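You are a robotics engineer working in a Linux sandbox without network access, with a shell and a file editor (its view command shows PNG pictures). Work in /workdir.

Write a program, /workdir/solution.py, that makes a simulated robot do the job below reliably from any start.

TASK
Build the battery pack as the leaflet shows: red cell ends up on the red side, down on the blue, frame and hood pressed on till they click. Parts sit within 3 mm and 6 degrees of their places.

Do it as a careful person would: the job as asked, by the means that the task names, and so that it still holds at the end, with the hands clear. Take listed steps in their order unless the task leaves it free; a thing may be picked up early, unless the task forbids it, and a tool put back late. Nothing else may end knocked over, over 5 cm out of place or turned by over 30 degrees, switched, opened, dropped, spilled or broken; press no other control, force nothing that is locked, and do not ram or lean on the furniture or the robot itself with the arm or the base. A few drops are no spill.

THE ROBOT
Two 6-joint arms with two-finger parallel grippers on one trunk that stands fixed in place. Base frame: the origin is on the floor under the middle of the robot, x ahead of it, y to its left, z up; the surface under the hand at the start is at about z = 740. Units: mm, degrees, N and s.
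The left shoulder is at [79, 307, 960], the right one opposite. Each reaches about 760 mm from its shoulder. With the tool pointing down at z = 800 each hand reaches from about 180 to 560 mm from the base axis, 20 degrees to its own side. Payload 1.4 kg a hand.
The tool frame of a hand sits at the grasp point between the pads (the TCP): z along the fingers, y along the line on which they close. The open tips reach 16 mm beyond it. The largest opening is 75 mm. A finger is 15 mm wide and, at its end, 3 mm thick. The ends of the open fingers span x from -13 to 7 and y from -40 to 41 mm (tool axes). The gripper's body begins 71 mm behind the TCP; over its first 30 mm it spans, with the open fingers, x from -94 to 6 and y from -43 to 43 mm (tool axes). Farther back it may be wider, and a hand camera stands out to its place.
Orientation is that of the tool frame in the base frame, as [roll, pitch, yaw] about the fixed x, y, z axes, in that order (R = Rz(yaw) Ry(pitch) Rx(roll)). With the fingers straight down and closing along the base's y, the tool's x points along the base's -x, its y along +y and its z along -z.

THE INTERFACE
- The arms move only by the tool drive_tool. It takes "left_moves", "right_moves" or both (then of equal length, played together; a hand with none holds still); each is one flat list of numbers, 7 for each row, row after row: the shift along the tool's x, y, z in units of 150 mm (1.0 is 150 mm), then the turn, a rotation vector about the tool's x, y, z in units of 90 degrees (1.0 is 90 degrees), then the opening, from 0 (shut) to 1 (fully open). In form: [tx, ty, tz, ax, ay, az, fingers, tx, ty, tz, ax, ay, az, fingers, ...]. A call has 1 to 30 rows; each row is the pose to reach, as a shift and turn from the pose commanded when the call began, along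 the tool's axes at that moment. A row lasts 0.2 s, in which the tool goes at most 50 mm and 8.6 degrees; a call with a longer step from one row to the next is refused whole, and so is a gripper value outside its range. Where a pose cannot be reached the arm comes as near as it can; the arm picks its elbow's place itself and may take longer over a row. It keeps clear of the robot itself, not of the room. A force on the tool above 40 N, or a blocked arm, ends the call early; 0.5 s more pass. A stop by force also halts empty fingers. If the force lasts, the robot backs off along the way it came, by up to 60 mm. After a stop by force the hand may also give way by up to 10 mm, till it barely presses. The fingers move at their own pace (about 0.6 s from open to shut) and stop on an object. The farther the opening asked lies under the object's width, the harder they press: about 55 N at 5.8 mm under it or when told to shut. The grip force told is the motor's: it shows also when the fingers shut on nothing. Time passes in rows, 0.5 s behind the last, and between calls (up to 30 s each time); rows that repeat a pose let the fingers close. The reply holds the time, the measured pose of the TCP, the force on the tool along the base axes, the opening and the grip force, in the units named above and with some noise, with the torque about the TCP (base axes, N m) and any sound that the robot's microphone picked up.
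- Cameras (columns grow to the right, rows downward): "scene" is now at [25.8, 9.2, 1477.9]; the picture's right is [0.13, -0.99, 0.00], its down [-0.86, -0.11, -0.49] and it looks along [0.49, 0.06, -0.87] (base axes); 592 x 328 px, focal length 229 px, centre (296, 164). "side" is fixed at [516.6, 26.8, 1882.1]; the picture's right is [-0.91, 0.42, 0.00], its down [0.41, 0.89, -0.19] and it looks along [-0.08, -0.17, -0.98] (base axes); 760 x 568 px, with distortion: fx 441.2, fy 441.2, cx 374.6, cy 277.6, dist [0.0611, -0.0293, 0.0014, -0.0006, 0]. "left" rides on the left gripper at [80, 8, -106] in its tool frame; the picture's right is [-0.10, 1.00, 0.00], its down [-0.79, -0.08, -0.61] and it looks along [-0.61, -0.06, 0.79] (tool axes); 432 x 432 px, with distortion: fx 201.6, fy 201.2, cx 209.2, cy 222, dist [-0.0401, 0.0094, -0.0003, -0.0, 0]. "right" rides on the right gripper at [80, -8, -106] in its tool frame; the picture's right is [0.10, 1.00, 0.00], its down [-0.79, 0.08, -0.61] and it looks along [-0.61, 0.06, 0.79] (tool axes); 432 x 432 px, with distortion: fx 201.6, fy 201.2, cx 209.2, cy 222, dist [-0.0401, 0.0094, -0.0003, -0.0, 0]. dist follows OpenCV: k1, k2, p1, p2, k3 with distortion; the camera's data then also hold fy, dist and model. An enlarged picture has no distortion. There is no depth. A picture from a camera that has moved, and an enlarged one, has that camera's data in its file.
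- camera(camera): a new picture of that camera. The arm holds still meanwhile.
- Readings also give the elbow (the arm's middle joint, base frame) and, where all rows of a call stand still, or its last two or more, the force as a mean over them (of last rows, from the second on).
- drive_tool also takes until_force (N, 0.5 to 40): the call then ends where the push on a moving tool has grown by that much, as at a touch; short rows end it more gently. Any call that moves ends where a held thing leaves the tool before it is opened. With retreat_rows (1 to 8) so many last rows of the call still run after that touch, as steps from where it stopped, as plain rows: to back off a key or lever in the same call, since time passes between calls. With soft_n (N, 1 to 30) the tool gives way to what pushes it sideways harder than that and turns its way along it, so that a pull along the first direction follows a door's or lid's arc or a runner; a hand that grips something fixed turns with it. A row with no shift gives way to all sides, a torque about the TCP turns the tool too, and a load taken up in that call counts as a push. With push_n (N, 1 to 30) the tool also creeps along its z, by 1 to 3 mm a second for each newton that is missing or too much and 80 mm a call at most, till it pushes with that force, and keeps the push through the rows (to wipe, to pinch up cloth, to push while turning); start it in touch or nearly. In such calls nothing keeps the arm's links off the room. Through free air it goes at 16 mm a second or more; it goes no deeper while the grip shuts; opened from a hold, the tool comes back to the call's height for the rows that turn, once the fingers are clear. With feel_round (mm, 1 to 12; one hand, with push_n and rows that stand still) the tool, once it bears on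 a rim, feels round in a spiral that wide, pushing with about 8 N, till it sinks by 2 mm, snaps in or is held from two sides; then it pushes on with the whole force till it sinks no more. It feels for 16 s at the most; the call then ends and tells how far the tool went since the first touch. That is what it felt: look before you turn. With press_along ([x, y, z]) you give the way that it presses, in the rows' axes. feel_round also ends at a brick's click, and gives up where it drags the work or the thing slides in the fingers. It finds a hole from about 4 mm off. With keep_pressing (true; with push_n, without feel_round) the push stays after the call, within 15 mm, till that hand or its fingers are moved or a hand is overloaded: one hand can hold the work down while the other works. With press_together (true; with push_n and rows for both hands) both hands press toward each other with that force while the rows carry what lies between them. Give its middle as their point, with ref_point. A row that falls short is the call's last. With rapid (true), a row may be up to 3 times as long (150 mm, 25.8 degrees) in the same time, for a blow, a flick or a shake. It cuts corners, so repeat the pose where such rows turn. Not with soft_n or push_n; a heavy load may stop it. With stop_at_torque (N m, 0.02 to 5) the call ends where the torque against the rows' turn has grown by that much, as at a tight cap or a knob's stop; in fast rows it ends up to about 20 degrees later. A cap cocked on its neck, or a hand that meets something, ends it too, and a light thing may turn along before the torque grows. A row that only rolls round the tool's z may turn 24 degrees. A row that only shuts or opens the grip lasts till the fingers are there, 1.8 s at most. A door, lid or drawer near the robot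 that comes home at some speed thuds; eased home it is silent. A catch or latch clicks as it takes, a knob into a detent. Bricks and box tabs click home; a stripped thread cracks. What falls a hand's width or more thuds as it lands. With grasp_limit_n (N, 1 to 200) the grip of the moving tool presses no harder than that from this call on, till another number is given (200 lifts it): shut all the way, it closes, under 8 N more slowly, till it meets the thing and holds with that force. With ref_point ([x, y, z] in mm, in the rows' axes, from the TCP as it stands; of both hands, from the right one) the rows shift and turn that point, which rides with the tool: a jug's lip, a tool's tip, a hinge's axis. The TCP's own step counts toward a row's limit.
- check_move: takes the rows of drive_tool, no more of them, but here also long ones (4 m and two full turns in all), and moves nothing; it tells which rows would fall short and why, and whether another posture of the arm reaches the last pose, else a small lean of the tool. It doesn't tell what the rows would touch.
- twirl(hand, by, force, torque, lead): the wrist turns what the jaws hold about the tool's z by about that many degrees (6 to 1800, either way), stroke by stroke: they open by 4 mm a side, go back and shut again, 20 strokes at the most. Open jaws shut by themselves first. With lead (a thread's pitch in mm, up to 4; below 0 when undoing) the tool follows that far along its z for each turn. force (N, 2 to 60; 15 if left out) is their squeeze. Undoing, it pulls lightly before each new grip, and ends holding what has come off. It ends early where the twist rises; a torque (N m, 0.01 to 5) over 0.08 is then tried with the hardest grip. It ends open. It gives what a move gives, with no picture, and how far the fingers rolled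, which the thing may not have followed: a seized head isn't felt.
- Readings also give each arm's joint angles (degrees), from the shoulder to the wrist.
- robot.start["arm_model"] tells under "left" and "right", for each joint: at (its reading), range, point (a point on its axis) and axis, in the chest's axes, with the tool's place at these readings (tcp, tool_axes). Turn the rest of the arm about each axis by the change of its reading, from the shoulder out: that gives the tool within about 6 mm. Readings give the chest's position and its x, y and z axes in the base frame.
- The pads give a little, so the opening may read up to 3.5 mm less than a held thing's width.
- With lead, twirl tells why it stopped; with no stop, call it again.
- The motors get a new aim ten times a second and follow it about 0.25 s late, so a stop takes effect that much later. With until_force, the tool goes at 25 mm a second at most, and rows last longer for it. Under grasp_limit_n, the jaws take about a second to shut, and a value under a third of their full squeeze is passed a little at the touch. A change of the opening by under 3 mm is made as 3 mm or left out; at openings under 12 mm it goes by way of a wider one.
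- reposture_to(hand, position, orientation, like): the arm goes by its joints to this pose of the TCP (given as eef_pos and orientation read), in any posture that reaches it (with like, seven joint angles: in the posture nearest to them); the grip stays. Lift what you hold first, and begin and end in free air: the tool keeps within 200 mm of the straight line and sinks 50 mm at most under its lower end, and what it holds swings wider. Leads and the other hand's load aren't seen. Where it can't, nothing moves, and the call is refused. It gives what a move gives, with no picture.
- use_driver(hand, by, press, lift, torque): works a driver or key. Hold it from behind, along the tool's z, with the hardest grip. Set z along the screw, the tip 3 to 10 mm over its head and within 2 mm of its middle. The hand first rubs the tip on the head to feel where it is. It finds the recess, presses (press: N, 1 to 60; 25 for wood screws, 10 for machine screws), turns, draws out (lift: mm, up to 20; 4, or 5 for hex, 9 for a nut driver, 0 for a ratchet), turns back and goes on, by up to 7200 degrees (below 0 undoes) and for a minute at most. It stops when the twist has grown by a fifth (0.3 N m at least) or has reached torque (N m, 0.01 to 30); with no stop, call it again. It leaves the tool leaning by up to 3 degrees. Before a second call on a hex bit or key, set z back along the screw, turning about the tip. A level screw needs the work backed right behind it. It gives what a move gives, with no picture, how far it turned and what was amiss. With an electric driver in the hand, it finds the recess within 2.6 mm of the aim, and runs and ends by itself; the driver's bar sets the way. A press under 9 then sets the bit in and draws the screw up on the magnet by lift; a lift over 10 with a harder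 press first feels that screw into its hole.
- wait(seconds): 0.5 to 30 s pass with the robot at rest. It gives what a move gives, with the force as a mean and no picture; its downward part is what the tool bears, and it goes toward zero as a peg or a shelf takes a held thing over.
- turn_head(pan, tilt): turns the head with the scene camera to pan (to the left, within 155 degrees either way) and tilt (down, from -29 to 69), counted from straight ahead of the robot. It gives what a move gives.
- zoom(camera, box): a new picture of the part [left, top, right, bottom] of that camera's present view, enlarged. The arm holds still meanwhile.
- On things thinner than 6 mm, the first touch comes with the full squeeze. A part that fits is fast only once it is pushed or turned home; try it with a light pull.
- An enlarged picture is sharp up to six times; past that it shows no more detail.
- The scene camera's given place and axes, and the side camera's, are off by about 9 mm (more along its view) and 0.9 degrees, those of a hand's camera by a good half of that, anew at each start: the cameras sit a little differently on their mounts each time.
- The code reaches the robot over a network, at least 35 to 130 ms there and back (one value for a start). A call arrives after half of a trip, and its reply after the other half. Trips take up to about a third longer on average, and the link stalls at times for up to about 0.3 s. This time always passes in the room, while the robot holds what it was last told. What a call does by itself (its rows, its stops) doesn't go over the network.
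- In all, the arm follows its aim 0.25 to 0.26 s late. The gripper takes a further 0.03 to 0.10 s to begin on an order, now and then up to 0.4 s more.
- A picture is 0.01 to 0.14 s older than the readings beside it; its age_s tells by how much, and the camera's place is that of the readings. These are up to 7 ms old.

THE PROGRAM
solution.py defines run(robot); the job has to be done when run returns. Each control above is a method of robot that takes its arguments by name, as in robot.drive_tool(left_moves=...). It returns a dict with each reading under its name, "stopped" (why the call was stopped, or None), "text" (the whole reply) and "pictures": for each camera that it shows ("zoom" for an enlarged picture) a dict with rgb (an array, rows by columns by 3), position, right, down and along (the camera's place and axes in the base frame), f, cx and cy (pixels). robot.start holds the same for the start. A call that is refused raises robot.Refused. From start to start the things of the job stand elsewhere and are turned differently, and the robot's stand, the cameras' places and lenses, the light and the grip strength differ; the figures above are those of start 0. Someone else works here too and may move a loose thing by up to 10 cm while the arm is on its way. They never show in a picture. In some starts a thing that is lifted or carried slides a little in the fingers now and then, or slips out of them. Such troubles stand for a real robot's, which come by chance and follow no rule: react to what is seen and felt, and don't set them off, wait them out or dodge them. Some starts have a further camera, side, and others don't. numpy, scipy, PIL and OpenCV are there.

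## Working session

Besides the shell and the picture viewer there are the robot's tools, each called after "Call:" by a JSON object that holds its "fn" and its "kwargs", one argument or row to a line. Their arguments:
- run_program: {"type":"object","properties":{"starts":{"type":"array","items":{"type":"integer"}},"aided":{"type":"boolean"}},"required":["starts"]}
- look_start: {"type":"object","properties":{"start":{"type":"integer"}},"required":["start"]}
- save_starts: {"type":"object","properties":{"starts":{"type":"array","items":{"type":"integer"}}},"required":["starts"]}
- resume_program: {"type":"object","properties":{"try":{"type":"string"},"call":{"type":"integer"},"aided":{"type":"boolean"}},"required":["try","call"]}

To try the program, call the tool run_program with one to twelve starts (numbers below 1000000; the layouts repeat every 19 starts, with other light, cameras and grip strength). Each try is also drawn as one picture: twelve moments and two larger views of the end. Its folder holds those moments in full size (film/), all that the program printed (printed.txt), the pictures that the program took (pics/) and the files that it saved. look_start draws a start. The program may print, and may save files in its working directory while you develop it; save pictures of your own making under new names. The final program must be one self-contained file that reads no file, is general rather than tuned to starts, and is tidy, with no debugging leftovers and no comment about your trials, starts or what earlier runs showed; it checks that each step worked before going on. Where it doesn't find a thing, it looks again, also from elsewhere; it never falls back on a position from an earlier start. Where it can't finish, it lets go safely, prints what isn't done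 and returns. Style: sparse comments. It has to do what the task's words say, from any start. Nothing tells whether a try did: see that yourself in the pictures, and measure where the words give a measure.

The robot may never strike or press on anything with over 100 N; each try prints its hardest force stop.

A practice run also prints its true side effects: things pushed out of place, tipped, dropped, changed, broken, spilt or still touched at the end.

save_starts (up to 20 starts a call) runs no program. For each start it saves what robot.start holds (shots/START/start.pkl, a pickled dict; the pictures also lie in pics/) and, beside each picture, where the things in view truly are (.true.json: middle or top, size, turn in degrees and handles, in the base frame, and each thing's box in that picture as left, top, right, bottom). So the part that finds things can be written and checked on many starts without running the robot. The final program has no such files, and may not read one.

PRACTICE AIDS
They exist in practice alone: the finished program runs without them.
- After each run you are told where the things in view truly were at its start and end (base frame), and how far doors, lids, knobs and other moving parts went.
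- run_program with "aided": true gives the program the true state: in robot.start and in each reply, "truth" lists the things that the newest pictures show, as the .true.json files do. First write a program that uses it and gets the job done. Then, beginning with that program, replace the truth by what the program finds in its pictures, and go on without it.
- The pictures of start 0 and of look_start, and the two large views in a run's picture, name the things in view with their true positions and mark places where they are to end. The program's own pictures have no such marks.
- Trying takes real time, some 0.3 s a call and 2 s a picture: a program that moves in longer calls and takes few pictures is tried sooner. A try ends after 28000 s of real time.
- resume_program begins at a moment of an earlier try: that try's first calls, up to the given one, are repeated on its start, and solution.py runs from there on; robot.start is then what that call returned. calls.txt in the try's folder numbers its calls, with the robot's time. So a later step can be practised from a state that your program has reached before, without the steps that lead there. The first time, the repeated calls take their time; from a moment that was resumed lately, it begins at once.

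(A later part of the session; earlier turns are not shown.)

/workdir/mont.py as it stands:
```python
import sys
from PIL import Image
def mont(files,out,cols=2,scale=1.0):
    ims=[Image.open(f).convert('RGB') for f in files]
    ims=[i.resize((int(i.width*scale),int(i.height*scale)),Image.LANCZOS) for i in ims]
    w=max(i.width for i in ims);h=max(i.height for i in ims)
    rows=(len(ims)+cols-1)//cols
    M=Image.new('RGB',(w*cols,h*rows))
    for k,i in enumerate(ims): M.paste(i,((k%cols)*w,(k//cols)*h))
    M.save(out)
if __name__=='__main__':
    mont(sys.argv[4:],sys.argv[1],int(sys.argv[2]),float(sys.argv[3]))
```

View /tmp/a.png

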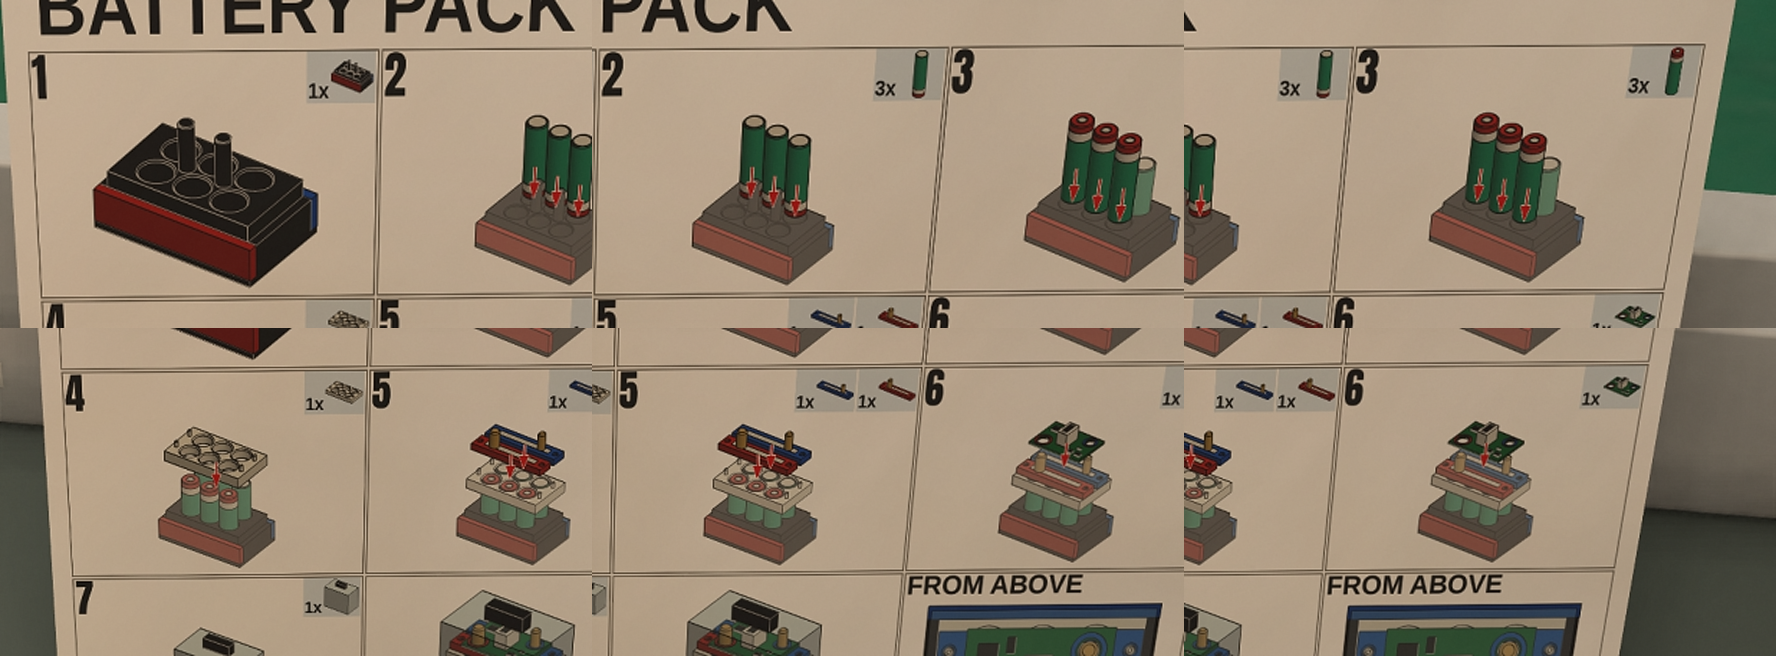

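View /tmp/b.png

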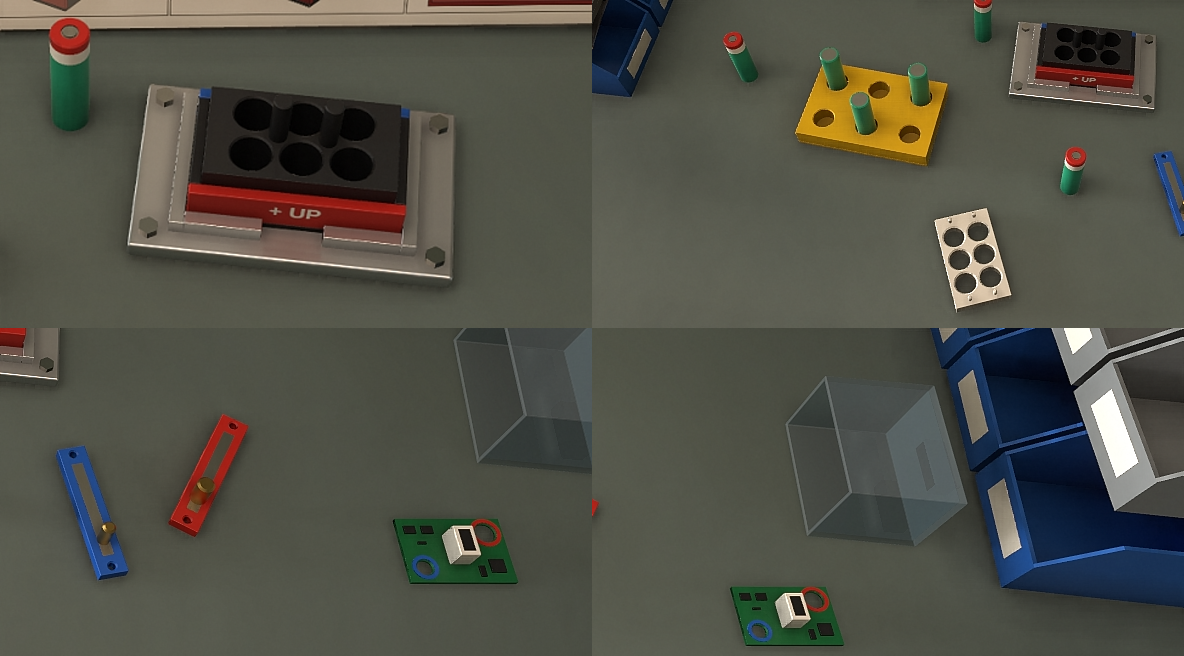

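View /tmp/c.png

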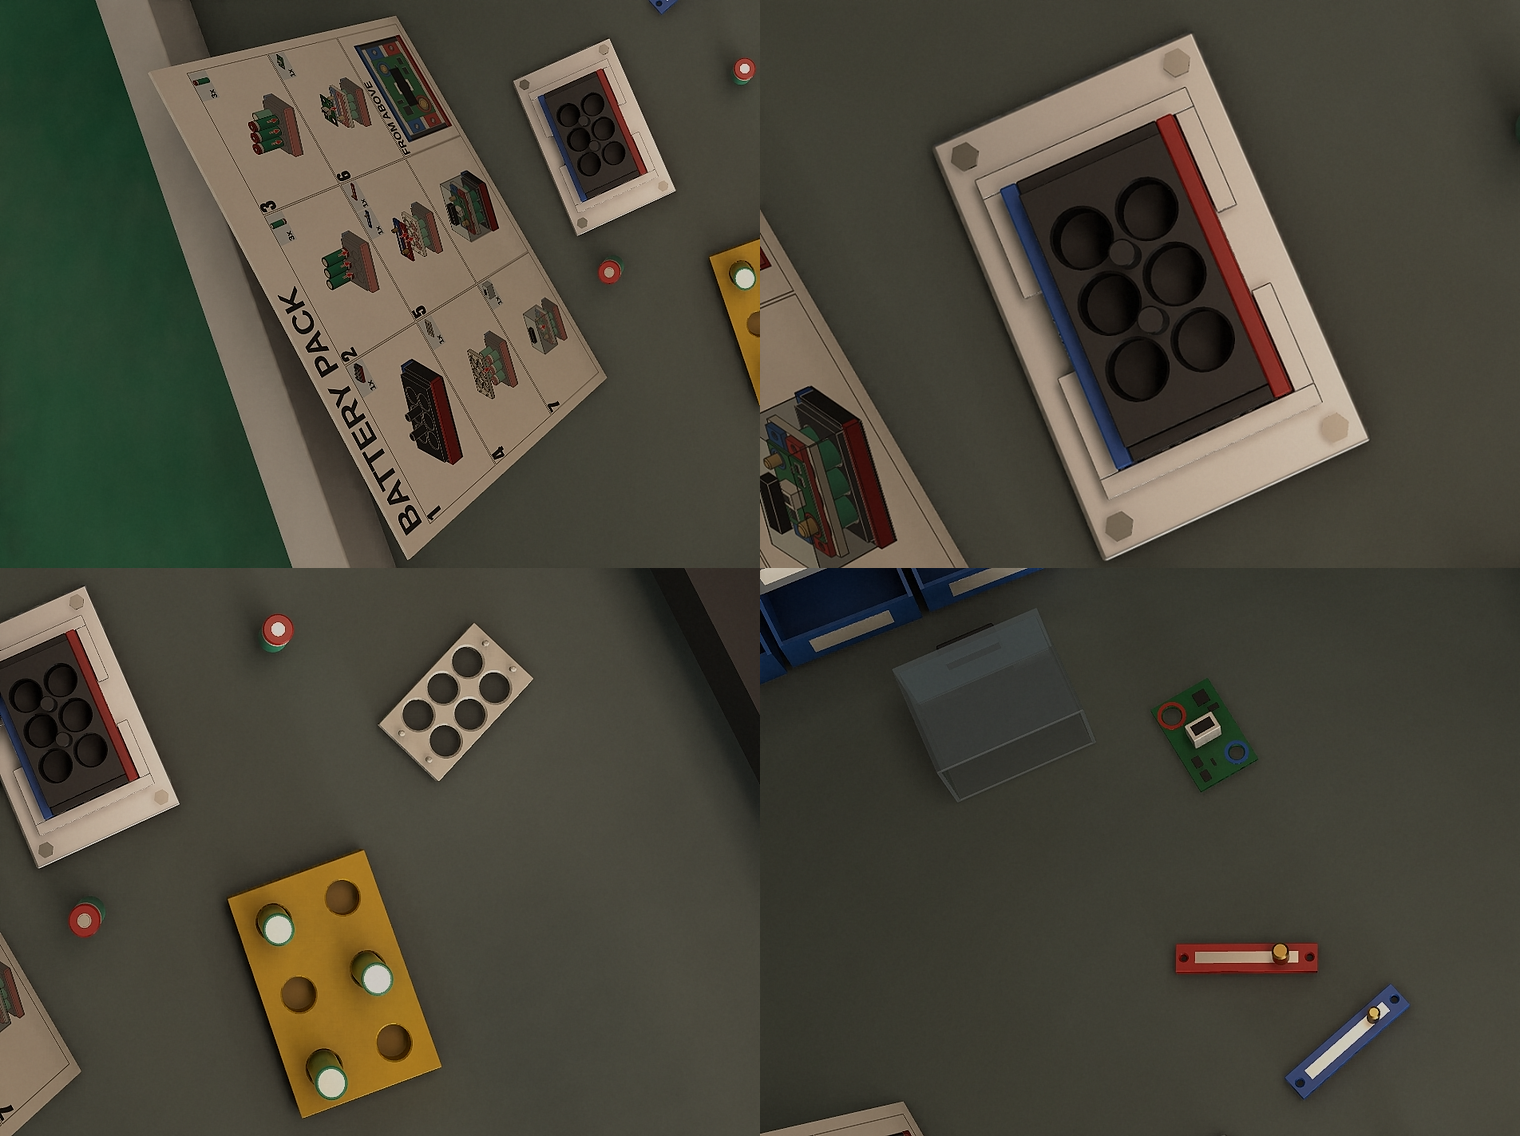

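```bash
cd /workdir; cat > lay.py <<'EOF'
import pickle,json,glob,sys
for s in map(int,sys.argv[1:]):
    st=pickle.load(open(f'shots/{s}/start.pkl','rb'))
    seen={}
    for f in sorted(glob.glob(f'shots/{s}/pics/*.true.json')):
        for t in json.load(open(f))['things']:
            seen[(t['name'],tuple(t['centre']))]=t
    print('== start',s,list(st['pictures']),st['left_eef_pos'],st['right_eef_pos'],st['head pan, tilt'],st['chest position'],st['pictures']['scene']['position'],st['pictures']['scene']['f'],st['pictures']['scene']['rgb'].shape, st['pictures']['left']['f'])
    for k,t in sorted(seen.items()):
        print('   ',t['name'],t['centre'],t['size'],t['yaw'],t['tilt'],t['foot_top_z'], {a:b for a,b in t.items() if a not in('name','centre','size','yaw','tilt','foot_top_z','box')})
EOF
python3 lay.py 0 1 2 3 4 5 6 7 8 9
```

```text
== start 0 ['scene', 'right', 'left', 'side'] [298.2, 408.3, 973.7] [211.5, -503.0, 1030.6] [7.3, 60.5] [-0.1, 0.2, 959.9] [  25.8    9.2 1477.9] 229.0 (328, 592, 3) 201.6
    blue bus bar [423.0, -150.0, 754.0] [99.0, 20.0, 28.0] -162.0 0 [740.0, 768.0] {}
    clear pack hood [553.0, -473.0, 773.0] [108.0, 65.0, 99.0] 1.0 90 [740.0, 805.0] {}
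    green circuit board [425.0, -397.0, 749.0] [72.0, 48.0, 19.0] 97.0 0 [740.0, 759.0] {}
    green pack cell [417.0, -35.0, 775.0] [21.0, 21.0, 70.0] 68.0 0 [740.0, 810.0] {}
    green pack cell [454.0, 197.0, 779.0] [21.0, 21.0, 70.0] -95.0 180 [744.0, 814.0] {}
    green pack cell [500.0, 143.0, 779.0] [21.0, 21.0, 70.0] -95.0 180 [744.0, 814.0] {}
    green pack cell [508.0, 242.0, 779.0] [21.0, 21.0, 70.0] -95.0 180 [744.0, 814.0] {}
    green pack cell [519.0, 355.0, 775.0] [21.0, 21.0, 70.0] -179.0 0 [740.0, 810.0] {}
    green pack cell [613.0, 86.0, 775.0] [21.0, 21.0, 70.0] -39.0 0 [740.0, 810.0] {}
    red bus bar [463.0, -233.0, 754.0] [99.0, 20.0, 28.0] -24.0 0 [740.0, 768.0] {}
    thing [519.0, -645.0, 779.0] [162.0, 106.0, 80.0] -90.0 3 [736.0, 821.0] {}
    thing [521.0, 565.0, 778.0] [159.0, 99.0, 75.0] -90.0 0 [740.0, 815.0] {}
    thing [627.0, 565.0, 778.0] [159.0, 99.0, 75.0] -90.0 0 [740.0, 815.0] {}
    white spacer frame [318.0, 59.0, 749.0] [100.0, 57.0, 19.0] -158.0 0 [740.0, 759.0] {}
    yellow cell holder [479.0, 195.0, 751.0] [150.0, 100.0, 22.0] -95.0 0 [740.0, 762.0] {}
== start 1 ['scene', 'right', 'left', 'side'] [315.3, 106.3, 976.8] [298.3, -149.3, 1023.1] [6.6, 61.1] [0.0, -0.0, 959.9] [  25.     8.3 1477.1] 272.2 (328, 592, 3) 201.6
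    blue bus bar [641.0, -379.0, 754.0] [99.0, 20.0, 28.0] 163.0 0 [740.0, 768.0] {}
    clear pack hood [449.0, -201.0, 773.0] [108.0, 65.0, 99.0] 154.0 90 [740.0, 805.0] {}
    green circuit board [579.0, -251.0, 749.0] [72.0, 48.0, 19.0] -173.0 0 [740.0, 759.0] {}
    green pack cell [333.0, -35.0, 775.0] [21.0, 21.0, 70.0] 83.0 0 [740.0, 810.0] {}
    green pack cell [377.0, 296.0, 779.0] [21.0, 21.0, 70.0] -70.0 180 [744.0, 814.0] {}
    green pack cell [407.0, 360.0, 779.0] [21.0, 21.0, 70.0] -70.0 180 [744.0, 814.0] {}
    green pack cell [441.0, 266.0, 779.0] [21.0, 21.0, 70.0] -70.0 180 [744.0, 814.0] {}
    green pack cell [473.0, 95.0, 775.0] [21.0, 21.0, 70.0] -139.0 0 [740.0, 810.0] {}
    green pack cell [627.0, 187.0, 775.0] [21.0, 21.0, 70.0] -171.0 0 [740.0, 810.0] {}
    pack base [580.0, 10.0, 781.0] [112.0, 70.0, 62.0] -90.0 0 [750.0, 812.0] {}
    red bus bar [471.0, -81.0, 754.0] [99.0, 20.0, 28.0] -29.0 0 [740.0, 768.0] {}
    white spacer frame [264.0, -144.0, 749.0] [100.0, 57.0, 19.0] 89.0 0 [740.0, 759.0] {}
    yellow cell holder [401.0, 304.0, 751.0] [150.0, 100.0, 22.0] -70.0 0 [740.0, 762.0] {}
== start 2 ['scene', 'right', 'left', 'side'] [275.7, 444.6, 1028.0] [306.9, -300.3, 1029.2] [-3.9, 62.4] [-0.1, 0.1, 960.0] [  23.7   -4.7 1475.5] 222.6 (328, 592, 3) 201.6
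    blue bus bar [453.0, -153.0, 754.0] [99.0, 20.0, 28.0] 105.0 0 [740.0, 768.0] {}
    clear pack hood [224.0, -263.0, 773.0] [108.0, 65.0, 99.0] 104.0 90 [740.0, 805.0] {}
    green circuit board [355.0, -200.0, 749.0] [72.0, 48.0, 19.0] 82.0 0 [740.0, 759.0] {}
    green pack cell [435.0, 190.0, 779.0] [21.0, 21.0, 70.0] -90.0 180 [744.0, 814.0] {}
    green pack cell [441.0, 24.0, 775.0] [21.0, 21.0, 70.0] 162.0 0 [740.0, 810.0] {}
    green pack cell [457.0, 298.0, 775.0] [21.0, 21.0, 70.0] -2.0 0 [740.0, 810.0] {}
    green pack cell [485.0, 140.0, 779.0] [21.0, 21.0, 70.0] -90.0 180 [744.0, 814.0] {}
    green pack cell [485.0, 240.0, 779.0] [21.0, 21.0, 70.0] -90.0 180 [744.0, 814.0] {}
    green pack cell [647.0, 108.0, 775.0] [21.0, 21.0, 70.0] -110.0 0 [740.0, 810.0] {}
    pack base [580.0, -90.0, 781.0] [112.0, 70.0, 62.0] -90.0 0 [750.0, 812.0] {}
    red bus bar [444.0, -323.0, 754.0] [99.0, 20.0, 28.0] -161.0 0 [740.0, 768.0] {}
    thing [521.0, 515.0, 778.0] [159.0, 99.0, 75.0] -90.0 0 [740.0, 815.0] {}
    thing [521.0, 725.0, 778.0] [159.0, 99.0, 75.0] -90.0 0 [740.0, 815.0] {}
    thing [627.0, 515.0, 778.0] [159.0, 99.0, 75.0] -90.0 0 [740.0, 815.0] {}
    white spacer frame [495.0, -516.0, 749.0] [100.0, 57.0, 19.0] 145.0 0 [740.0, 759.0] {}
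    yellow cell holder [460.0, 190.0, 751.0] [150.0, 100.0, 22.0] -90.0 0 [740.0, 762.0] {}
== start 3 ['scene', 'right', 'left', 'side'] [294.2, 415.0, 1004.8] [299.6, -256.8, 1009.2] [-20.4, 62.8] [0.1, -0.0, 960.1] [  18.9  -24.2 1475. ] 262.4 (328, 592, 3) 201.6
    blue bus bar [553.0, -192.0, 754.0] [99.0, 20.0, 28.0] -72.0 0 [740.0, 768.0] {}
    clear pack hood [475.0, -476.0, 773.0] [108.0, 65.0, 99.0] 87.0 90 [740.0, 805.0] {}
    green circuit board [499.0, -58.0, 749.0] [72.0, 48.0, 19.0] -93.0 0 [740.0, 759.0] {}
    green pack cell [372.0, -6.0, 775.0] [21.0, 21.0, 70.0] -160.0 0 [740.0, 810.0] {}
    green pack cell [476.0, -236.0, 775.0] [21.0, 21.0, 70.0] -111.0 0 [740.0, 810.0] {}
    green pack cell [499.0, 214.0, 775.0] [21.0, 21.0, 70.0] 6.0 0 [740.0, 810.0] {}
    green pack cell [568.0, 95.0, 779.0] [21.0, 21.0, 70.0] -115.0 180 [744.0, 814.0] {}
    green pack cell [592.0, 28.0, 779.0] [21.0, 21.0, 70.0] -115.0 180 [744.0, 814.0] {}
    green pack cell [634.0, 119.0, 779.0] [21.0, 21.0, 70.0] -115.0 180 [744.0, 814.0] {}
    pack base [630.0, -140.0, 781.0] [112.0, 70.0, 62.0] -90.0 0 [750.0, 812.0] {}
    red bus bar [412.0, -177.0, 754.0] [99.0, 20.0, 28.0] -172.0 0 [740.0, 768.0] {}
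    thing [571.0, 465.0, 778.0] [159.0, 99.0, 75.0] -90.0 0 [740.0, 815.0] {}
    thing [571.0, 675.0, 778.0] [159.0, 99.0, 75.0] -90.0 0 [740.0, 815.0] {}
    white spacer frame [509.0, -333.0, 749.0] [100.0, 57.0, 19.0] -179.0 0 [740.0, 759.0] {}
== start 4 ['scene', 'right', 'left', 'side'] [243.7, 484.2, 975.2] [265.1, -66.4, 976.2] [-9.5, 62.6] [-0.1, 0.2, 960.0] [  22.6  -11.5 1475.2] 231.8 (328, 592, 3) 201.6
    blue bus bar [335.0, -341.0, 754.0] [99.0, 20.0, 28.0] 143.0 0 [740.0, 768.0] {}
    clear pack hood [784.0, -212.0, 773.0] [108.0, 65.0, 99.0] -161.0 90 [740.0, 805.0] {}
    green circuit board [502.0, 27.0, 749.0] [72.0, 48.0, 19.0] 95.0 0 [740.0, 759.0] {}
    green pack cell [412.0, 242.0, 775.0] [21.0, 21.0, 70.0] 25.0 0 [740.0, 810.0] {}
    green pack cell [515.0, 315.0, 779.0] [21.0, 21.0, 70.0] -98.0 180 [744.0, 814.0] {}
    green pack cell [529.0, 118.0, 775.0] [21.0, 21.0, 70.0] -177.0 0 [740.0, 810.0] {}
    green pack cell [558.0, 258.0, 779.0] [21.0, 21.0, 70.0] -98.0 180 [744.0, 814.0] {}
    green pack cell [572.0, 357.0, 779.0] [21.0, 21.0, 70.0] -98.0 180 [744.0, 814.0] {}
    green pack cell [580.0, 427.0, 775.0] [21.0, 21.0, 70.0] 128.0 0 [740.0, 810.0] {}
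    pack base [630.0, 60.0, 781.0] [112.0, 70.0, 62.0] -90.0 0 [750.0, 812.0] {}
    red bus bar [674.0, -107.0, 754.0] [99.0, 20.0, 28.0] 80.0 0 [740.0, 768.0] {}
    thing [571.0, 665.0, 778.0] [159.0, 99.0, 75.0] -90.0 0 [740.0, 815.0] {}
    white spacer frame [399.0, 108.0, 749.0] [100.0, 57.0, 19.0] 55.0 0 [740.0, 759.0] {}
    yellow cell holder [540.0, 311.0, 751.0] [150.0, 100.0, 22.0] -98.0 0 [740.0, 762.0] {}
== start 5 ['scene', 'right', 'left', 'side'] [234.7, 491.2, 974.9] [284.3, -429.3, 974.0] [15.4, 52.7] [0.2, 0.1, 960.2] [  33.2   21.8 1488.3] 198.1 (328, 592, 3) 201.6
    blue bus bar [531.0, -228.0, 754.0] [99.0, 20.0, 28.0] -130.0 0 [740.0, 768.0] {}
    clear pack hood [372.0, -341.0, 773.0] [108.0, 65.0, 99.0] -20.0 90 [740.0, 805.0] {}
    green circuit board [420.0, 47.0, 749.0] [72.0, 48.0, 19.0] -117.0 0 [740.0, 759.0] {}
    green pack cell [464.0, 456.0, 775.0] [21.0, 21.0, 70.0] 21.0 0 [740.0, 810.0] {}
    green pack cell [488.0, 143.0, 775.0] [21.0, 21.0, 70.0] 130.0 0 [740.0, 810.0] {}
    green pack cell [560.0, 326.0, 779.0] [21.0, 21.0, 70.0] -103.0 180 [744.0, 814.0] {}
    green pack cell [570.0, 77.0, 775.0] [21.0, 21.0, 70.0] -17.0 0 [740.0, 810.0] {}
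    green pack cell [597.0, 266.0, 779.0] [21.0, 21.0, 70.0] -103.0 180 [744.0, 814.0] {}
    green pack cell [620.0, 363.0, 779.0] [21.0, 21.0, 70.0] -103.0 180 [744.0, 814.0] {}
    red bus bar [656.0, -124.0, 754.0] [99.0, 20.0, 28.0] 67.0 0 [740.0, 768.0] {}
    thing [619.0, -545.0, 779.0] [162.0, 106.0, 80.0] -90.0 3 [736.0, 821.0] {}
    white spacer frame [445.0, -90.0, 749.0] [100.0, 57.0, 19.0] -160.0 0 [740.0, 759.0] {}
    yellow cell holder [584.0, 320.0, 751.0] [150.0, 100.0, 22.0] -103.0 0 [740.0, 762.0] {}
== start 6 ['scene', 'right', 'left', 'side'] [243.8, 483.3, 1008.6] [258.5, -82.1, 1000.8] [3.9, 58.5] [-0.1, 0.0, 960.2] [  28.8    5.1 1480.4] 201.6 (328, 592, 3) 201.6
    blue bus bar [348.0, -388.0, 754.0] [99.0, 20.0, 28.0] -91.0 0 [740.0, 768.0] {}
    clear pack hood [759.0, -329.0, 773.0] [108.0, 65.0, 99.0] 21.0 90 [740.0, 805.0] {}
    green circuit board [630.0, -274.0, 749.0] [72.0, 48.0, 19.0] -55.0 0 [740.0, 759.0] {}
    green pack cell [390.0, 401.0, 775.0] [21.0, 21.0, 70.0] -165.0 0 [740.0, 810.0] {}
    green pack cell [441.0, 166.0, 775.0] [21.0, 21.0, 70.0] 174.0 0 [740.0, 810.0] {}
    green pack cell [506.0, 366.0, 779.0] [21.0, 21.0, 70.0] -102.0 180 [744.0, 814.0] {}
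    green pack cell [544.0, 307.0, 779.0] [21.0, 21.0, 70.0] -102.0 180 [744.0, 814.0] {}
    green pack cell [565.0, 404.0, 779.0] [21.0, 21.0, 70.0] -102.0 180 [744.0, 814.0] {}
    green pack cell [573.0, 174.0, 775.0] [21.0, 21.0, 70.0] 70.0 0 [740.0, 810.0] {}
    red bus bar [464.0, 36.0, 754.0] [99.0, 20.0, 28.0] -171.0 0 [740.0, 768.0] {}
    thing [571.0, 665.0, 778.0] [159.0, 99.0, 75.0] -90.0 0 [740.0, 815.0] {}
    white spacer frame [507.0, -224.0, 749.0] [100.0, 57.0, 19.0] 141.0 0 [740.0, 759.0] {}
    yellow cell holder [530.0, 361.0, 751.0] [150.0, 100.0, 22.0] -102.0 0 [740.0, 762.0] {}
== start 7 ['scene', 'right', 'left', 'side'] [274.4, 451.1, 974.3] [251.5, -476.0, 1008.0] [-17.1, 48.1] [0.0, -0.2, 960.0] [  37.4  -25.7 1495.1] 233.6 (328, 592, 3) 201.6
    blue bus bar [433.0, -454.0, 754.0] [99.0, 20.0, 28.0] 179.0 0 [740.0, 768.0] {}
    clear pack hood [777.0, -327.0, 773.0] [108.0, 65.0, 99.0] 22.0 90 [740.0, 805.0] {}
    green circuit board [471.0, -101.0, 749.0] [72.0, 48.0, 19.0] -126.0 0 [740.0, 759.0] {}
    green pack cell [431.0, 24.0, 775.0] [21.0, 21.0, 70.0] 10.0 0 [740.0, 810.0] {}
    green pack cell [486.0, 36.0, 775.0] [21.0, 21.0, 70.0] 20.0 0 [740.0, 810.0] {}
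    green pack cell [554.0, 183.0, 779.0] [21.0, 21.0, 70.0] -58.0 180 [744.0, 814.0] {}
    green pack cell [564.0, 316.0, 775.0] [21.0, 21.0, 70.0] 80.0 0 [740.0, 810.0] {}
    green pack cell [570.0, 252.0, 779.0] [21.0, 21.0, 70.0] -58.0 180 [744.0, 814.0] {}
    green pack cell [623.0, 168.0, 779.0] [21.0, 21.0, 70.0] -58.0 180 [744.0, 814.0] {}
    red bus bar [519.0, -330.0, 754.0] [99.0, 20.0, 28.0] 56.0 0 [740.0, 768.0] {}
    thing [569.0, -645.0, 779.0] [162.0, 106.0, 80.0] -90.0 3 [736.0, 821.0] {}
    thing [571.0, 565.0, 778.0] [159.0, 99.0, 75.0] -90.0 0 [740.0, 815.0] {}
    white spacer frame [572.0, -203.0, 749.0] [100.0, 57.0, 19.0] -5.0 0 [740.0, 759.0] {}
== start 8 ['scene', 'right', 'left', 'side'] [282.8, 432.2, 973.0] [236.9, -488.7, 974.5] [-15.8, 60.4] [-0.0, 0.1, 959.9] [  23.7  -19.7 1478. ] 263.1 (328, 592, 3) 201.6
    blue bus bar [473.0, -495.0, 754.0] [99.0, 20.0, 28.0] -119.0 0 [740.0, 768.0] {}
    clear pack hood [675.0, -334.0, 773.0] [108.0, 65.0, 99.0] -152.0 90 [740.0, 805.0] {}
    green circuit board [429.0, -223.0, 749.0] [72.0, 48.0, 19.0] 83.0 0 [740.0, 759.0] {}
    green pack cell [495.0, 59.0, 775.0] [21.0, 21.0, 70.0] -165.0 0 [740.0, 810.0] {}
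    green pack cell [507.0, 243.0, 779.0] [21.0, 21.0, 70.0] -68.0 180 [744.0, 814.0] {}
    green pack cell [535.0, 308.0, 779.0] [21.0, 21.0, 70.0] -68.0 180 [744.0, 814.0] {}
    green pack cell [572.0, 216.0, 779.0] [21.0, 21.0, 70.0] -68.0 180 [744.0, 814.0] {}
    green pack cell [619.0, 76.0, 775.0] [21.0, 21.0, 70.0] -162.0 0 [740.0, 810.0] {}
    green pack cell [706.0, 105.0, 775.0] [21.0, 21.0, 70.0] 11.0 0 [740.0, 810.0] {}
    red bus bar [561.0, -386.0, 754.0] [99.0, 20.0, 28.0] 90.0 0 [740.0, 768.0] {}
    thing [621.0, 565.0, 778.0] [159.0, 99.0, 75.0] -90.0 0 [740.0, 815.0] {}
    white spacer frame [511.0, -97.0, 749.0] [100.0, 57.0, 19.0] -17.0 0 [740.0, 759.0] {}
    yellow cell holder [530.0, 253.0, 751.0] [150.0, 100.0, 22.0] -68.0 0 [740.0, 762.0] {}
== start 9 ['scene', 'right', 'left', 'side'] [210.4, 517.7, 974.2] [269.6, -38.3, 977.1] [3.6, 58.7] [0.0, 0.1, 960.0] [  28.6    4.7 1480.1] 196.8 (328, 592, 3) 201.6
    blue bus bar [497.0, -40.0, 754.0] [99.0, 20.0, 28.0] -93.0 0 [740.0, 768.0] {}
    clear pack hood [728.0, -62.0, 773.0] [108.0, 65.0, 99.0] -97.0 90 [740.0, 805.0] {}
    green circuit board [485.0, 139.0, 749.0] [72.0, 48.0, 19.0] -84.0 0 [740.0, 759.0] {}
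    green pack cell [416.0, 232.0, 775.0] [21.0, 21.0, 70.0] -115.0 0 [740.0, 810.0] {}
    green pack cell [445.0, 400.0, 779.0] [21.0, 21.0, 70.0] -92.0 180 [744.0, 814.0] {}
    green pack cell [469.0, 256.0, 775.0] [21.0, 21.0, 70.0] 156.0 0 [740.0, 810.0] {}
    green pack cell [493.0, 349.0, 779.0] [21.0, 21.0, 70.0] -92.0 180 [744.0, 814.0] {}
    green pack cell [496.0, 449.0, 779.0] [21.0, 21.0, 70.0] -92.0 180 [744.0, 814.0] {}
    green pack cell [554.0, 284.0, 775.0] [21.0, 21.0, 70.0] 102.0 0 [740.0, 810.0] {}
    red bus bar [321.0, -124.0, 754.0] [99.0, 20.0, 28.0] -107.0 0 [740.0, 768.0] {}
    white spacer frame [354.0, 146.0, 749.0] [100.0, 57.0, 19.0] 36.0 0 [740.0, 759.0] {}
    yellow cell holder [470.0, 400.0, 751.0] [150.0, 100.0, 22.0] -92.0 0 [740.0, 762.0] {}
```

```bash
cd /workdir; python3 lay.py 10 11 12 13 14 15 16 17 18 | grep -v "^    thing"; python3 mont.py /tmp/a.png 3 1 $(for i in 0 1 2 3 4 5 6 7 8; do echo shots/$i/pics/000_scene.png; done);  python3 mont.py /tmp/b.png 3 1 $(for i in 9 10 11 12 13 14 15 16 17 18; do echo shots/$i/pics/000_scene.png; done)
```

```text
== start 10 ['scene', 'right', 'left', 'side'] [284.3, 432.2, 976.0] [271.2, -194.4, 1027.9] [-10.8, 59.2] [0.0, -0.0, 959.8] [  26.8  -13.9 1479.6] 200.0 (328, 592, 3) 201.6
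    blue bus bar [500.0, -395.0, 754.0] [99.0, 20.0, 28.0] -14.0 0 [740.0, 768.0] {}
    clear pack hood [710.0, -235.0, 773.0] [108.0, 65.0, 99.0] -21.0 90 [740.0, 805.0] {}
    green circuit board [559.0, -295.0, 749.0] [72.0, 48.0, 19.0] -23.0 0 [740.0, 759.0] {}
    green pack cell [439.0, 206.0, 779.0] [21.0, 21.0, 70.0] -64.0 180 [744.0, 814.0] {}
    green pack cell [451.0, 7.0, 775.0] [21.0, 21.0, 70.0] 155.0 0 [740.0, 810.0] {}
    green pack cell [462.0, 273.0, 779.0] [21.0, 21.0, 70.0] -64.0 180 [744.0, 814.0] {}
    green pack cell [506.0, 183.0, 779.0] [21.0, 21.0, 70.0] -64.0 180 [744.0, 814.0] {}
    green pack cell [582.0, 251.0, 775.0] [21.0, 21.0, 70.0] -121.0 0 [740.0, 810.0] {}
    green pack cell [750.0, 132.0, 775.0] [21.0, 21.0, 70.0] -93.0 0 [740.0, 810.0] {}
    red bus bar [556.0, -474.0, 754.0] [99.0, 20.0, 28.0] -166.0 0 [740.0, 768.0] {}
    white spacer frame [511.0, -170.0, 749.0] [100.0, 57.0, 19.0] -5.0 0 [740.0, 759.0] {}
    yellow cell holder [462.0, 217.0, 751.0] [150.0, 100.0, 22.0] -64.0 0 [740.0, 762.0] {}
== start 11 ['scene', 'right', 'left', 'side'] [279.2, 436.1, 973.5] [335.9, -204.2, 977.5] [-21.7, 58.9] [-0.1, 0.0, 959.9] [  23.2  -27.6 1479.8] 256.1 (328, 592, 3) 201.6
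    blue bus bar [383.0, -342.0, 754.0] [99.0, 20.0, 28.0] 68.0 0 [740.0, 768.0] {}
    clear pack hood [505.0, -411.0, 773.0] [108.0, 65.0, 99.0] -22.0 90 [740.0, 805.0] {}
    green circuit board [491.0, -60.0, 749.0] [72.0, 48.0, 19.0] 131.0 0 [740.0, 759.0] {}
    green pack cell [351.0, -31.0, 775.0] [21.0, 21.0, 70.0] 24.0 0 [740.0, 810.0] {}
    green pack cell [452.0, 187.0, 779.0] [21.0, 21.0, 70.0] -88.0 180 [744.0, 814.0] {}
    green pack cell [500.0, 239.0, 779.0] [21.0, 21.0, 70.0] -88.0 180 [744.0, 814.0] {}
    green pack cell [504.0, 139.0, 779.0] [21.0, 21.0, 70.0] -88.0 180 [744.0, 814.0] {}
    green pack cell [562.0, 160.0, 775.0] [21.0, 21.0, 70.0] -179.0 0 [740.0, 810.0] {}
    green pack cell [639.0, 47.0, 775.0] [21.0, 21.0, 70.0] 121.0 0 [740.0, 810.0] {}
    pack base [630.0, -90.0, 781.0] [112.0, 70.0, 62.0] -90.0 0 [750.0, 812.0] {}
    red bus bar [779.0, -210.0, 754.0] [99.0, 20.0, 28.0] -179.0 0 [740.0, 768.0] {}
    white spacer frame [531.0, -264.0, 749.0] [100.0, 57.0, 19.0] -58.0 0 [740.0, 759.0] {}
    yellow cell holder [477.0, 188.0, 751.0] [150.0, 100.0, 22.0] -88.0 0 [740.0, 762.0] {}
== start 12 ['scene', 'right', 'left', 'side'] [264.2, 65.4, 1015.3] [297.1, -258.1, 975.8] [-12.9, 56.1] [0.1, -0.1, 960.0] [  30.1  -17.4 1483.6] 225.5 (328, 592, 3) 201.6
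    blue bus bar [369.0, -95.0, 754.0] [99.0, 20.0, 28.0] -14.0 0 [740.0, 768.0] {}
    clear pack hood [642.0, -390.0, 773.0] [108.0, 65.0, 99.0] 73.0 90 [740.0, 805.0] {}
    green circuit board [398.0, -294.0, 749.0] [72.0, 48.0, 19.0] 60.0 0 [740.0, 759.0] {}
    green pack cell [449.0, 282.0, 779.0] [21.0, 21.0, 70.0] -105.0 180 [744.0, 814.0] {}
    green pack cell [483.0, -40.0, 775.0] [21.0, 21.0, 70.0] 91.0 0 [740.0, 810.0] {}
    green pack cell [484.0, 221.0, 779.0] [21.0, 21.0, 70.0] -105.0 180 [744.0, 814.0] {}
    green pack cell [500.0, 65.0, 775.0] [21.0, 21.0, 70.0] 178.0 0 [740.0, 810.0] {}
    green pack cell [510.0, 317.0, 779.0] [21.0, 21.0, 70.0] -105.0 180 [744.0, 814.0] {}
    green pack cell [563.0, 60.0, 775.0] [21.0, 21.0, 70.0] 19.0 0 [740.0, 810.0] {}
    pack base [580.0, -40.0, 781.0] [112.0, 70.0, 62.0] -90.0 0 [750.0, 812.0] {}
    red bus bar [419.0, -493.0, 754.0] [99.0, 20.0, 28.0] 51.0 0 [740.0, 768.0] {}
    white spacer frame [552.0, -215.0, 749.0] [100.0, 57.0, 19.0] 150.0 0 [740.0, 759.0] {}
    yellow cell holder [473.0, 275.0, 751.0] [150.0, 100.0, 22.0] -105.0 0 [740.0, 762.0] {}
== start 13 ['scene', 'right', 'left', 'side'] [291.8, 420.3, 973.7] [315.7, -235.4, 1000.7] [-3.9, 59.0] [-0.1, 0.0, 960.1] [  28.2   -5.2 1479.8] 216.8 (328, 592, 3) 201.6
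    blue bus bar [647.0, -311.0, 754.0] [99.0, 20.0, 28.0] -69.0 0 [740.0, 768.0] {}
    clear pack hood [331.0, -307.0, 773.0] [108.0, 65.0, 99.0] 85.0 90 [740.0, 805.0] {}
    green circuit board [482.0, -96.0, 749.0] [72.0, 48.0, 19.0] -117.0 0 [740.0, 759.0] {}
    green pack cell [466.0, 156.0, 779.0] [21.0, 21.0, 70.0] -83.0 180 [744.0, 814.0] {}
    green pack cell [489.0, 49.0, 775.0] [21.0, 21.0, 70.0] -92.0 0 [740.0, 810.0] {}
    green pack cell [510.0, 212.0, 779.0] [21.0, 21.0, 70.0] -83.0 180 [744.0, 814.0] {}
    green pack cell [521.0, 113.0, 779.0] [21.0, 21.0, 70.0] -83.0 180 [744.0, 814.0] {}
    green pack cell [595.0, 12.0, 775.0] [21.0, 21.0, 70.0] 7.0 0 [740.0, 810.0] {}
    green pack cell [629.0, 63.0, 775.0] [21.0, 21.0, 70.0] -51.0 0 [740.0, 810.0] {}
    pack base [630.0, -140.0, 781.0] [112.0, 70.0, 62.0] -90.0 0 [750.0, 812.0] {}
    red bus bar [507.0, -421.0, 754.0] [99.0, 20.0, 28.0] 54.0 0 [740.0, 768.0] {}
    white spacer frame [333.0, -116.0, 749.0] [100.0, 57.0, 19.0] 115.0 0 [740.0, 759.0] {}
    yellow cell holder [490.0, 159.0, 751.0] [150.0, 100.0, 22.0] -83.0 0 [740.0, 762.0] {}
== start 14 ['scene', 'right', 'left', 'side'] [186.5, 530.9, 975.5] [307.8, -374.9, 972.9] [14.9, 54.2] [0.0, -0.0, 960.1] [  31.7   20.7 1486.3] 214.2 (328, 592, 3) 201.6
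    blue bus bar [402.0, 161.0, 754.0] [99.0, 20.0, 28.0] 95.0 0 [740.0, 768.0] {}
    clear pack hood [739.0, -105.0, 773.0] [108.0, 65.0, 99.0] -34.0 90 [740.0, 805.0] {}
    green circuit board [499.0, 69.0, 749.0] [72.0, 48.0, 19.0] -23.0 0 [740.0, 759.0] {}
    green pack cell [376.0, 446.0, 779.0] [21.0, 21.0, 70.0] -87.0 180 [744.0, 814.0] {}
    green pack cell [406.0, 261.0, 775.0] [21.0, 21.0, 70.0] -151.0 0 [740.0, 810.0] {}
    green pack cell [423.0, 498.0, 779.0] [21.0, 21.0, 70.0] -87.0 180 [744.0, 814.0] {}
    green pack cell [428.0, 398.0, 779.0] [21.0, 21.0, 70.0] -87.0 180 [744.0, 814.0] {}
    green pack cell [516.0, 372.0, 775.0] [21.0, 21.0, 70.0] 18.0 0 [740.0, 810.0] {}
    green pack cell [528.0, 654.0, 775.0] [21.0, 21.0, 70.0] -154.0 0 [740.0, 810.0] {}
    red bus bar [458.0, -92.0, 754.0] [99.0, 20.0, 28.0] 68.0 0 [740.0, 768.0] {}
    white spacer frame [538.0, -87.0, 749.0] [100.0, 57.0, 19.0] -97.0 0 [740.0, 759.0] {}
    yellow cell holder [401.0, 447.0, 751.0] [150.0, 100.0, 22.0] -87.0 0 [740.0, 762.0] {}
== start 15 ['scene', 'right', 'left', 'side'] [236.9, 489.9, 973.7] [315.9, -104.5, 976.3] [-15.0, 53.6] [0.0, 0.2, 960.0] [  32.3  -21.1 1487.1] 208.3 (328, 592, 3) 201.6
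    blue bus bar [394.0, -82.0, 754.0] [99.0, 20.0, 28.0] -5.0 0 [740.0, 768.0] {}
    clear pack hood [553.0, -250.0, 773.0] [108.0, 65.0, 99.0] -48.0 90 [740.0, 805.0] {}
    green circuit board [489.0, 135.0, 749.0] [72.0, 48.0, 19.0] -141.0 0 [740.0, 759.0] {}
    green pack cell [359.0, 362.0, 775.0] [21.0, 21.0, 70.0] 93.0 0 [740.0, 810.0] {}
    green pack cell [483.0, 345.0, 779.0] [21.0, 21.0, 70.0] -98.0 180 [744.0, 814.0] {}
    green pack cell [526.0, 289.0, 779.0] [21.0, 21.0, 70.0] -98.0 180 [744.0, 814.0] {}
    green pack cell [540.0, 388.0, 779.0] [21.0, 21.0, 70.0] -98.0 180 [744.0, 814.0] {}
    green pack cell [615.0, 352.0, 775.0] [21.0, 21.0, 70.0] -135.0 0 [740.0, 810.0] {}
    green pack cell [671.0, 223.0, 775.0] [21.0, 21.0, 70.0] -95.0 0 [740.0, 810.0] {}
    pack base [630.0, 60.0, 781.0] [112.0, 70.0, 62.0] -90.0 0 [750.0, 812.0] {}
    red bus bar [414.0, -347.0, 754.0] [99.0, 20.0, 28.0] -61.0 0 [740.0, 768.0] {}
    white spacer frame [535.0, -107.0, 749.0] [100.0, 57.0, 19.0] -142.0 0 [740.0, 759.0] {}
    yellow cell holder [508.0, 342.0, 751.0] [150.0, 100.0, 22.0] -98.0 0 [740.0, 762.0] {}
== start 16 ['scene', 'right', 'left', 'side'] [278.9, 438.3, 974.8] [301.4, -140.4, 976.1] [-6.5, 53.0] [-0.0, -0.2, 959.9] [  35.2   -9.2 1487.9] 253.0 (328, 592, 3) 201.6
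    blue bus bar [398.0, -294.0, 754.0] [99.0, 20.0, 28.0] 86.0 0 [740.0, 768.0] {}
    clear pack hood [663.0, -275.0, 773.0] [108.0, 65.0, 99.0] 9.0 90 [740.0, 805.0] {}
    green circuit board [314.0, -45.0, 749.0] [72.0, 48.0, 19.0] 83.0 0 [740.0, 759.0] {}
    green pack cell [399.0, 304.0, 775.0] [21.0, 21.0, 70.0] -75.0 0 [740.0, 810.0] {}
    green pack cell [427.0, 19.0, 775.0] [21.0, 21.0, 70.0] 3.0 0 [740.0, 810.0] {}
    green pack cell [450.0, -63.0, 775.0] [21.0, 21.0, 70.0] -168.0 0 [740.0, 810.0] {}
    green pack cell [552.0, 213.0, 779.0] [21.0, 21.0, 70.0] -67.0 180 [744.0, 814.0] {}
    green pack cell [578.0, 279.0, 779.0] [21.0, 21.0, 70.0] -67.0 180 [744.0, 814.0] {}
    green pack cell [618.0, 187.0, 779.0] [21.0, 21.0, 70.0] -67.0 180 [744.0, 814.0] {}
    pack base [580.0, -40.0, 781.0] [112.0, 70.0, 62.0] -90.0 0 [750.0, 812.0] {}
    red bus bar [437.0, -468.0, 754.0] [99.0, 20.0, 28.0] 68.0 0 [740.0, 768.0] {}
    white spacer frame [534.0, -278.0, 749.0] [100.0, 57.0, 19.0] -86.0 0 [740.0, 759.0] {}
    yellow cell holder [575.0, 223.0, 751.0] [150.0, 100.0, 22.0] -67.0 0 [740.0, 762.0] {}
== start 17 ['scene', 'right', 'left', 'side'] [264.6, 460.1, 975.1] [259.0, -464.1, 1012.4] [-8.2, 56.4] [-0.1, 0.0, 960.0] [  30.9  -11.1 1483.2] 220.4 (328, 592, 3) 201.6
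    blue bus bar [495.0, -65.0, 754.0] [99.0, 20.0, 28.0] 9.0 0 [740.0, 768.0] {}
    clear pack hood [652.0, -211.0, 773.0] [108.0, 65.0, 99.0] -111.0 90 [740.0, 805.0] {}
    green circuit board [437.0, 41.0, 749.0] [72.0, 48.0, 19.0] -104.0 0 [740.0, 759.0] {}
    green pack cell [518.0, 197.0, 775.0] [21.0, 21.0, 70.0] -157.0 0 [740.0, 810.0] {}
    green pack cell [520.0, 97.0, 775.0] [21.0, 21.0, 70.0] -70.0 0 [740.0, 810.0] {}
    green pack cell [521.0, 334.0, 779.0] [21.0, 21.0, 70.0] -75.0 180 [744.0, 814.0] {}
    green pack cell [540.0, -17.0, 775.0] [21.0, 21.0, 70.0] -53.0 0 [740.0, 810.0] {}
    green pack cell [556.0, 395.0, 779.0] [21.0, 21.0, 70.0] -75.0 180 [744.0, 814.0] {}
    green pack cell [582.0, 299.0, 779.0] [21.0, 21.0, 70.0] -75.0 180 [744.0, 814.0] {}
    red bus bar [404.0, -360.0, 754.0] [99.0, 20.0, 28.0] -142.0 0 [740.0, 768.0] {}
    white spacer frame [416.0, -208.0, 749.0] [100.0, 57.0, 19.0] -7.0 0 [740.0, 759.0] {}
    yellow cell holder [545.0, 341.0, 751.0] [150.0, 100.0, 22.0] -75.0 0 [740.0, 762.0] {}
== start 18 ['scene', 'right', 'left', 'side'] [251.8, 476.6, 1010.3] [308.6, -137.6, 979.7] [19.1, 52.5] [0.0, -0.0, 959.8] [  31.9   27.  1488.7] 228.4 (328, 592, 3) 201.6
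    blue bus bar [467.0, 69.0, 754.0] [99.0, 20.0, 28.0] 79.0 0 [740.0, 768.0] {}
    clear pack hood [668.0, -365.0, 773.0] [108.0, 65.0, 99.0] -34.0 90 [740.0, 805.0] {}
    green circuit board [375.0, 55.0, 749.0] [72.0, 48.0, 19.0] 120.0 0 [740.0, 759.0] {}
    green pack cell [410.0, 202.0, 775.0] [21.0, 21.0, 70.0] -2.0 0 [740.0, 810.0] {}
    green pack cell [419.0, 334.0, 779.0] [21.0, 21.0, 70.0] -69.0 180 [744.0, 814.0] {}
    green pack cell [449.0, 399.0, 779.0] [21.0, 21.0, 70.0] -69.0 180 [744.0, 814.0] {}
    green pack cell [484.0, 305.0, 779.0] [21.0, 21.0, 70.0] -69.0 180 [744.0, 814.0] {}
    green pack cell [517.0, 149.0, 775.0] [21.0, 21.0, 70.0] 120.0 0 [740.0, 810.0] {}
    green pack cell [606.0, 273.0, 775.0] [21.0, 21.0, 70.0] -102.0 0 [740.0, 810.0] {}
    pack base [630.0, 60.0, 781.0] [112.0, 70.0, 62.0] -90.0 0 [750.0, 812.0] {}
    red bus bar [560.0, -198.0, 754.0] [99.0, 20.0, 28.0] -32.0 0 [740.0, 768.0] {}
    white spacer frame [368.0, -119.0, 749.0] [100.0, 57.0, 19.0] -165.0 0 [740.0, 759.0] {}
    yellow cell holder [443.0, 343.0, 751.0] [150.0, 100.0, 22.0] -69.0 0 [740.0, 762.0] {}
```

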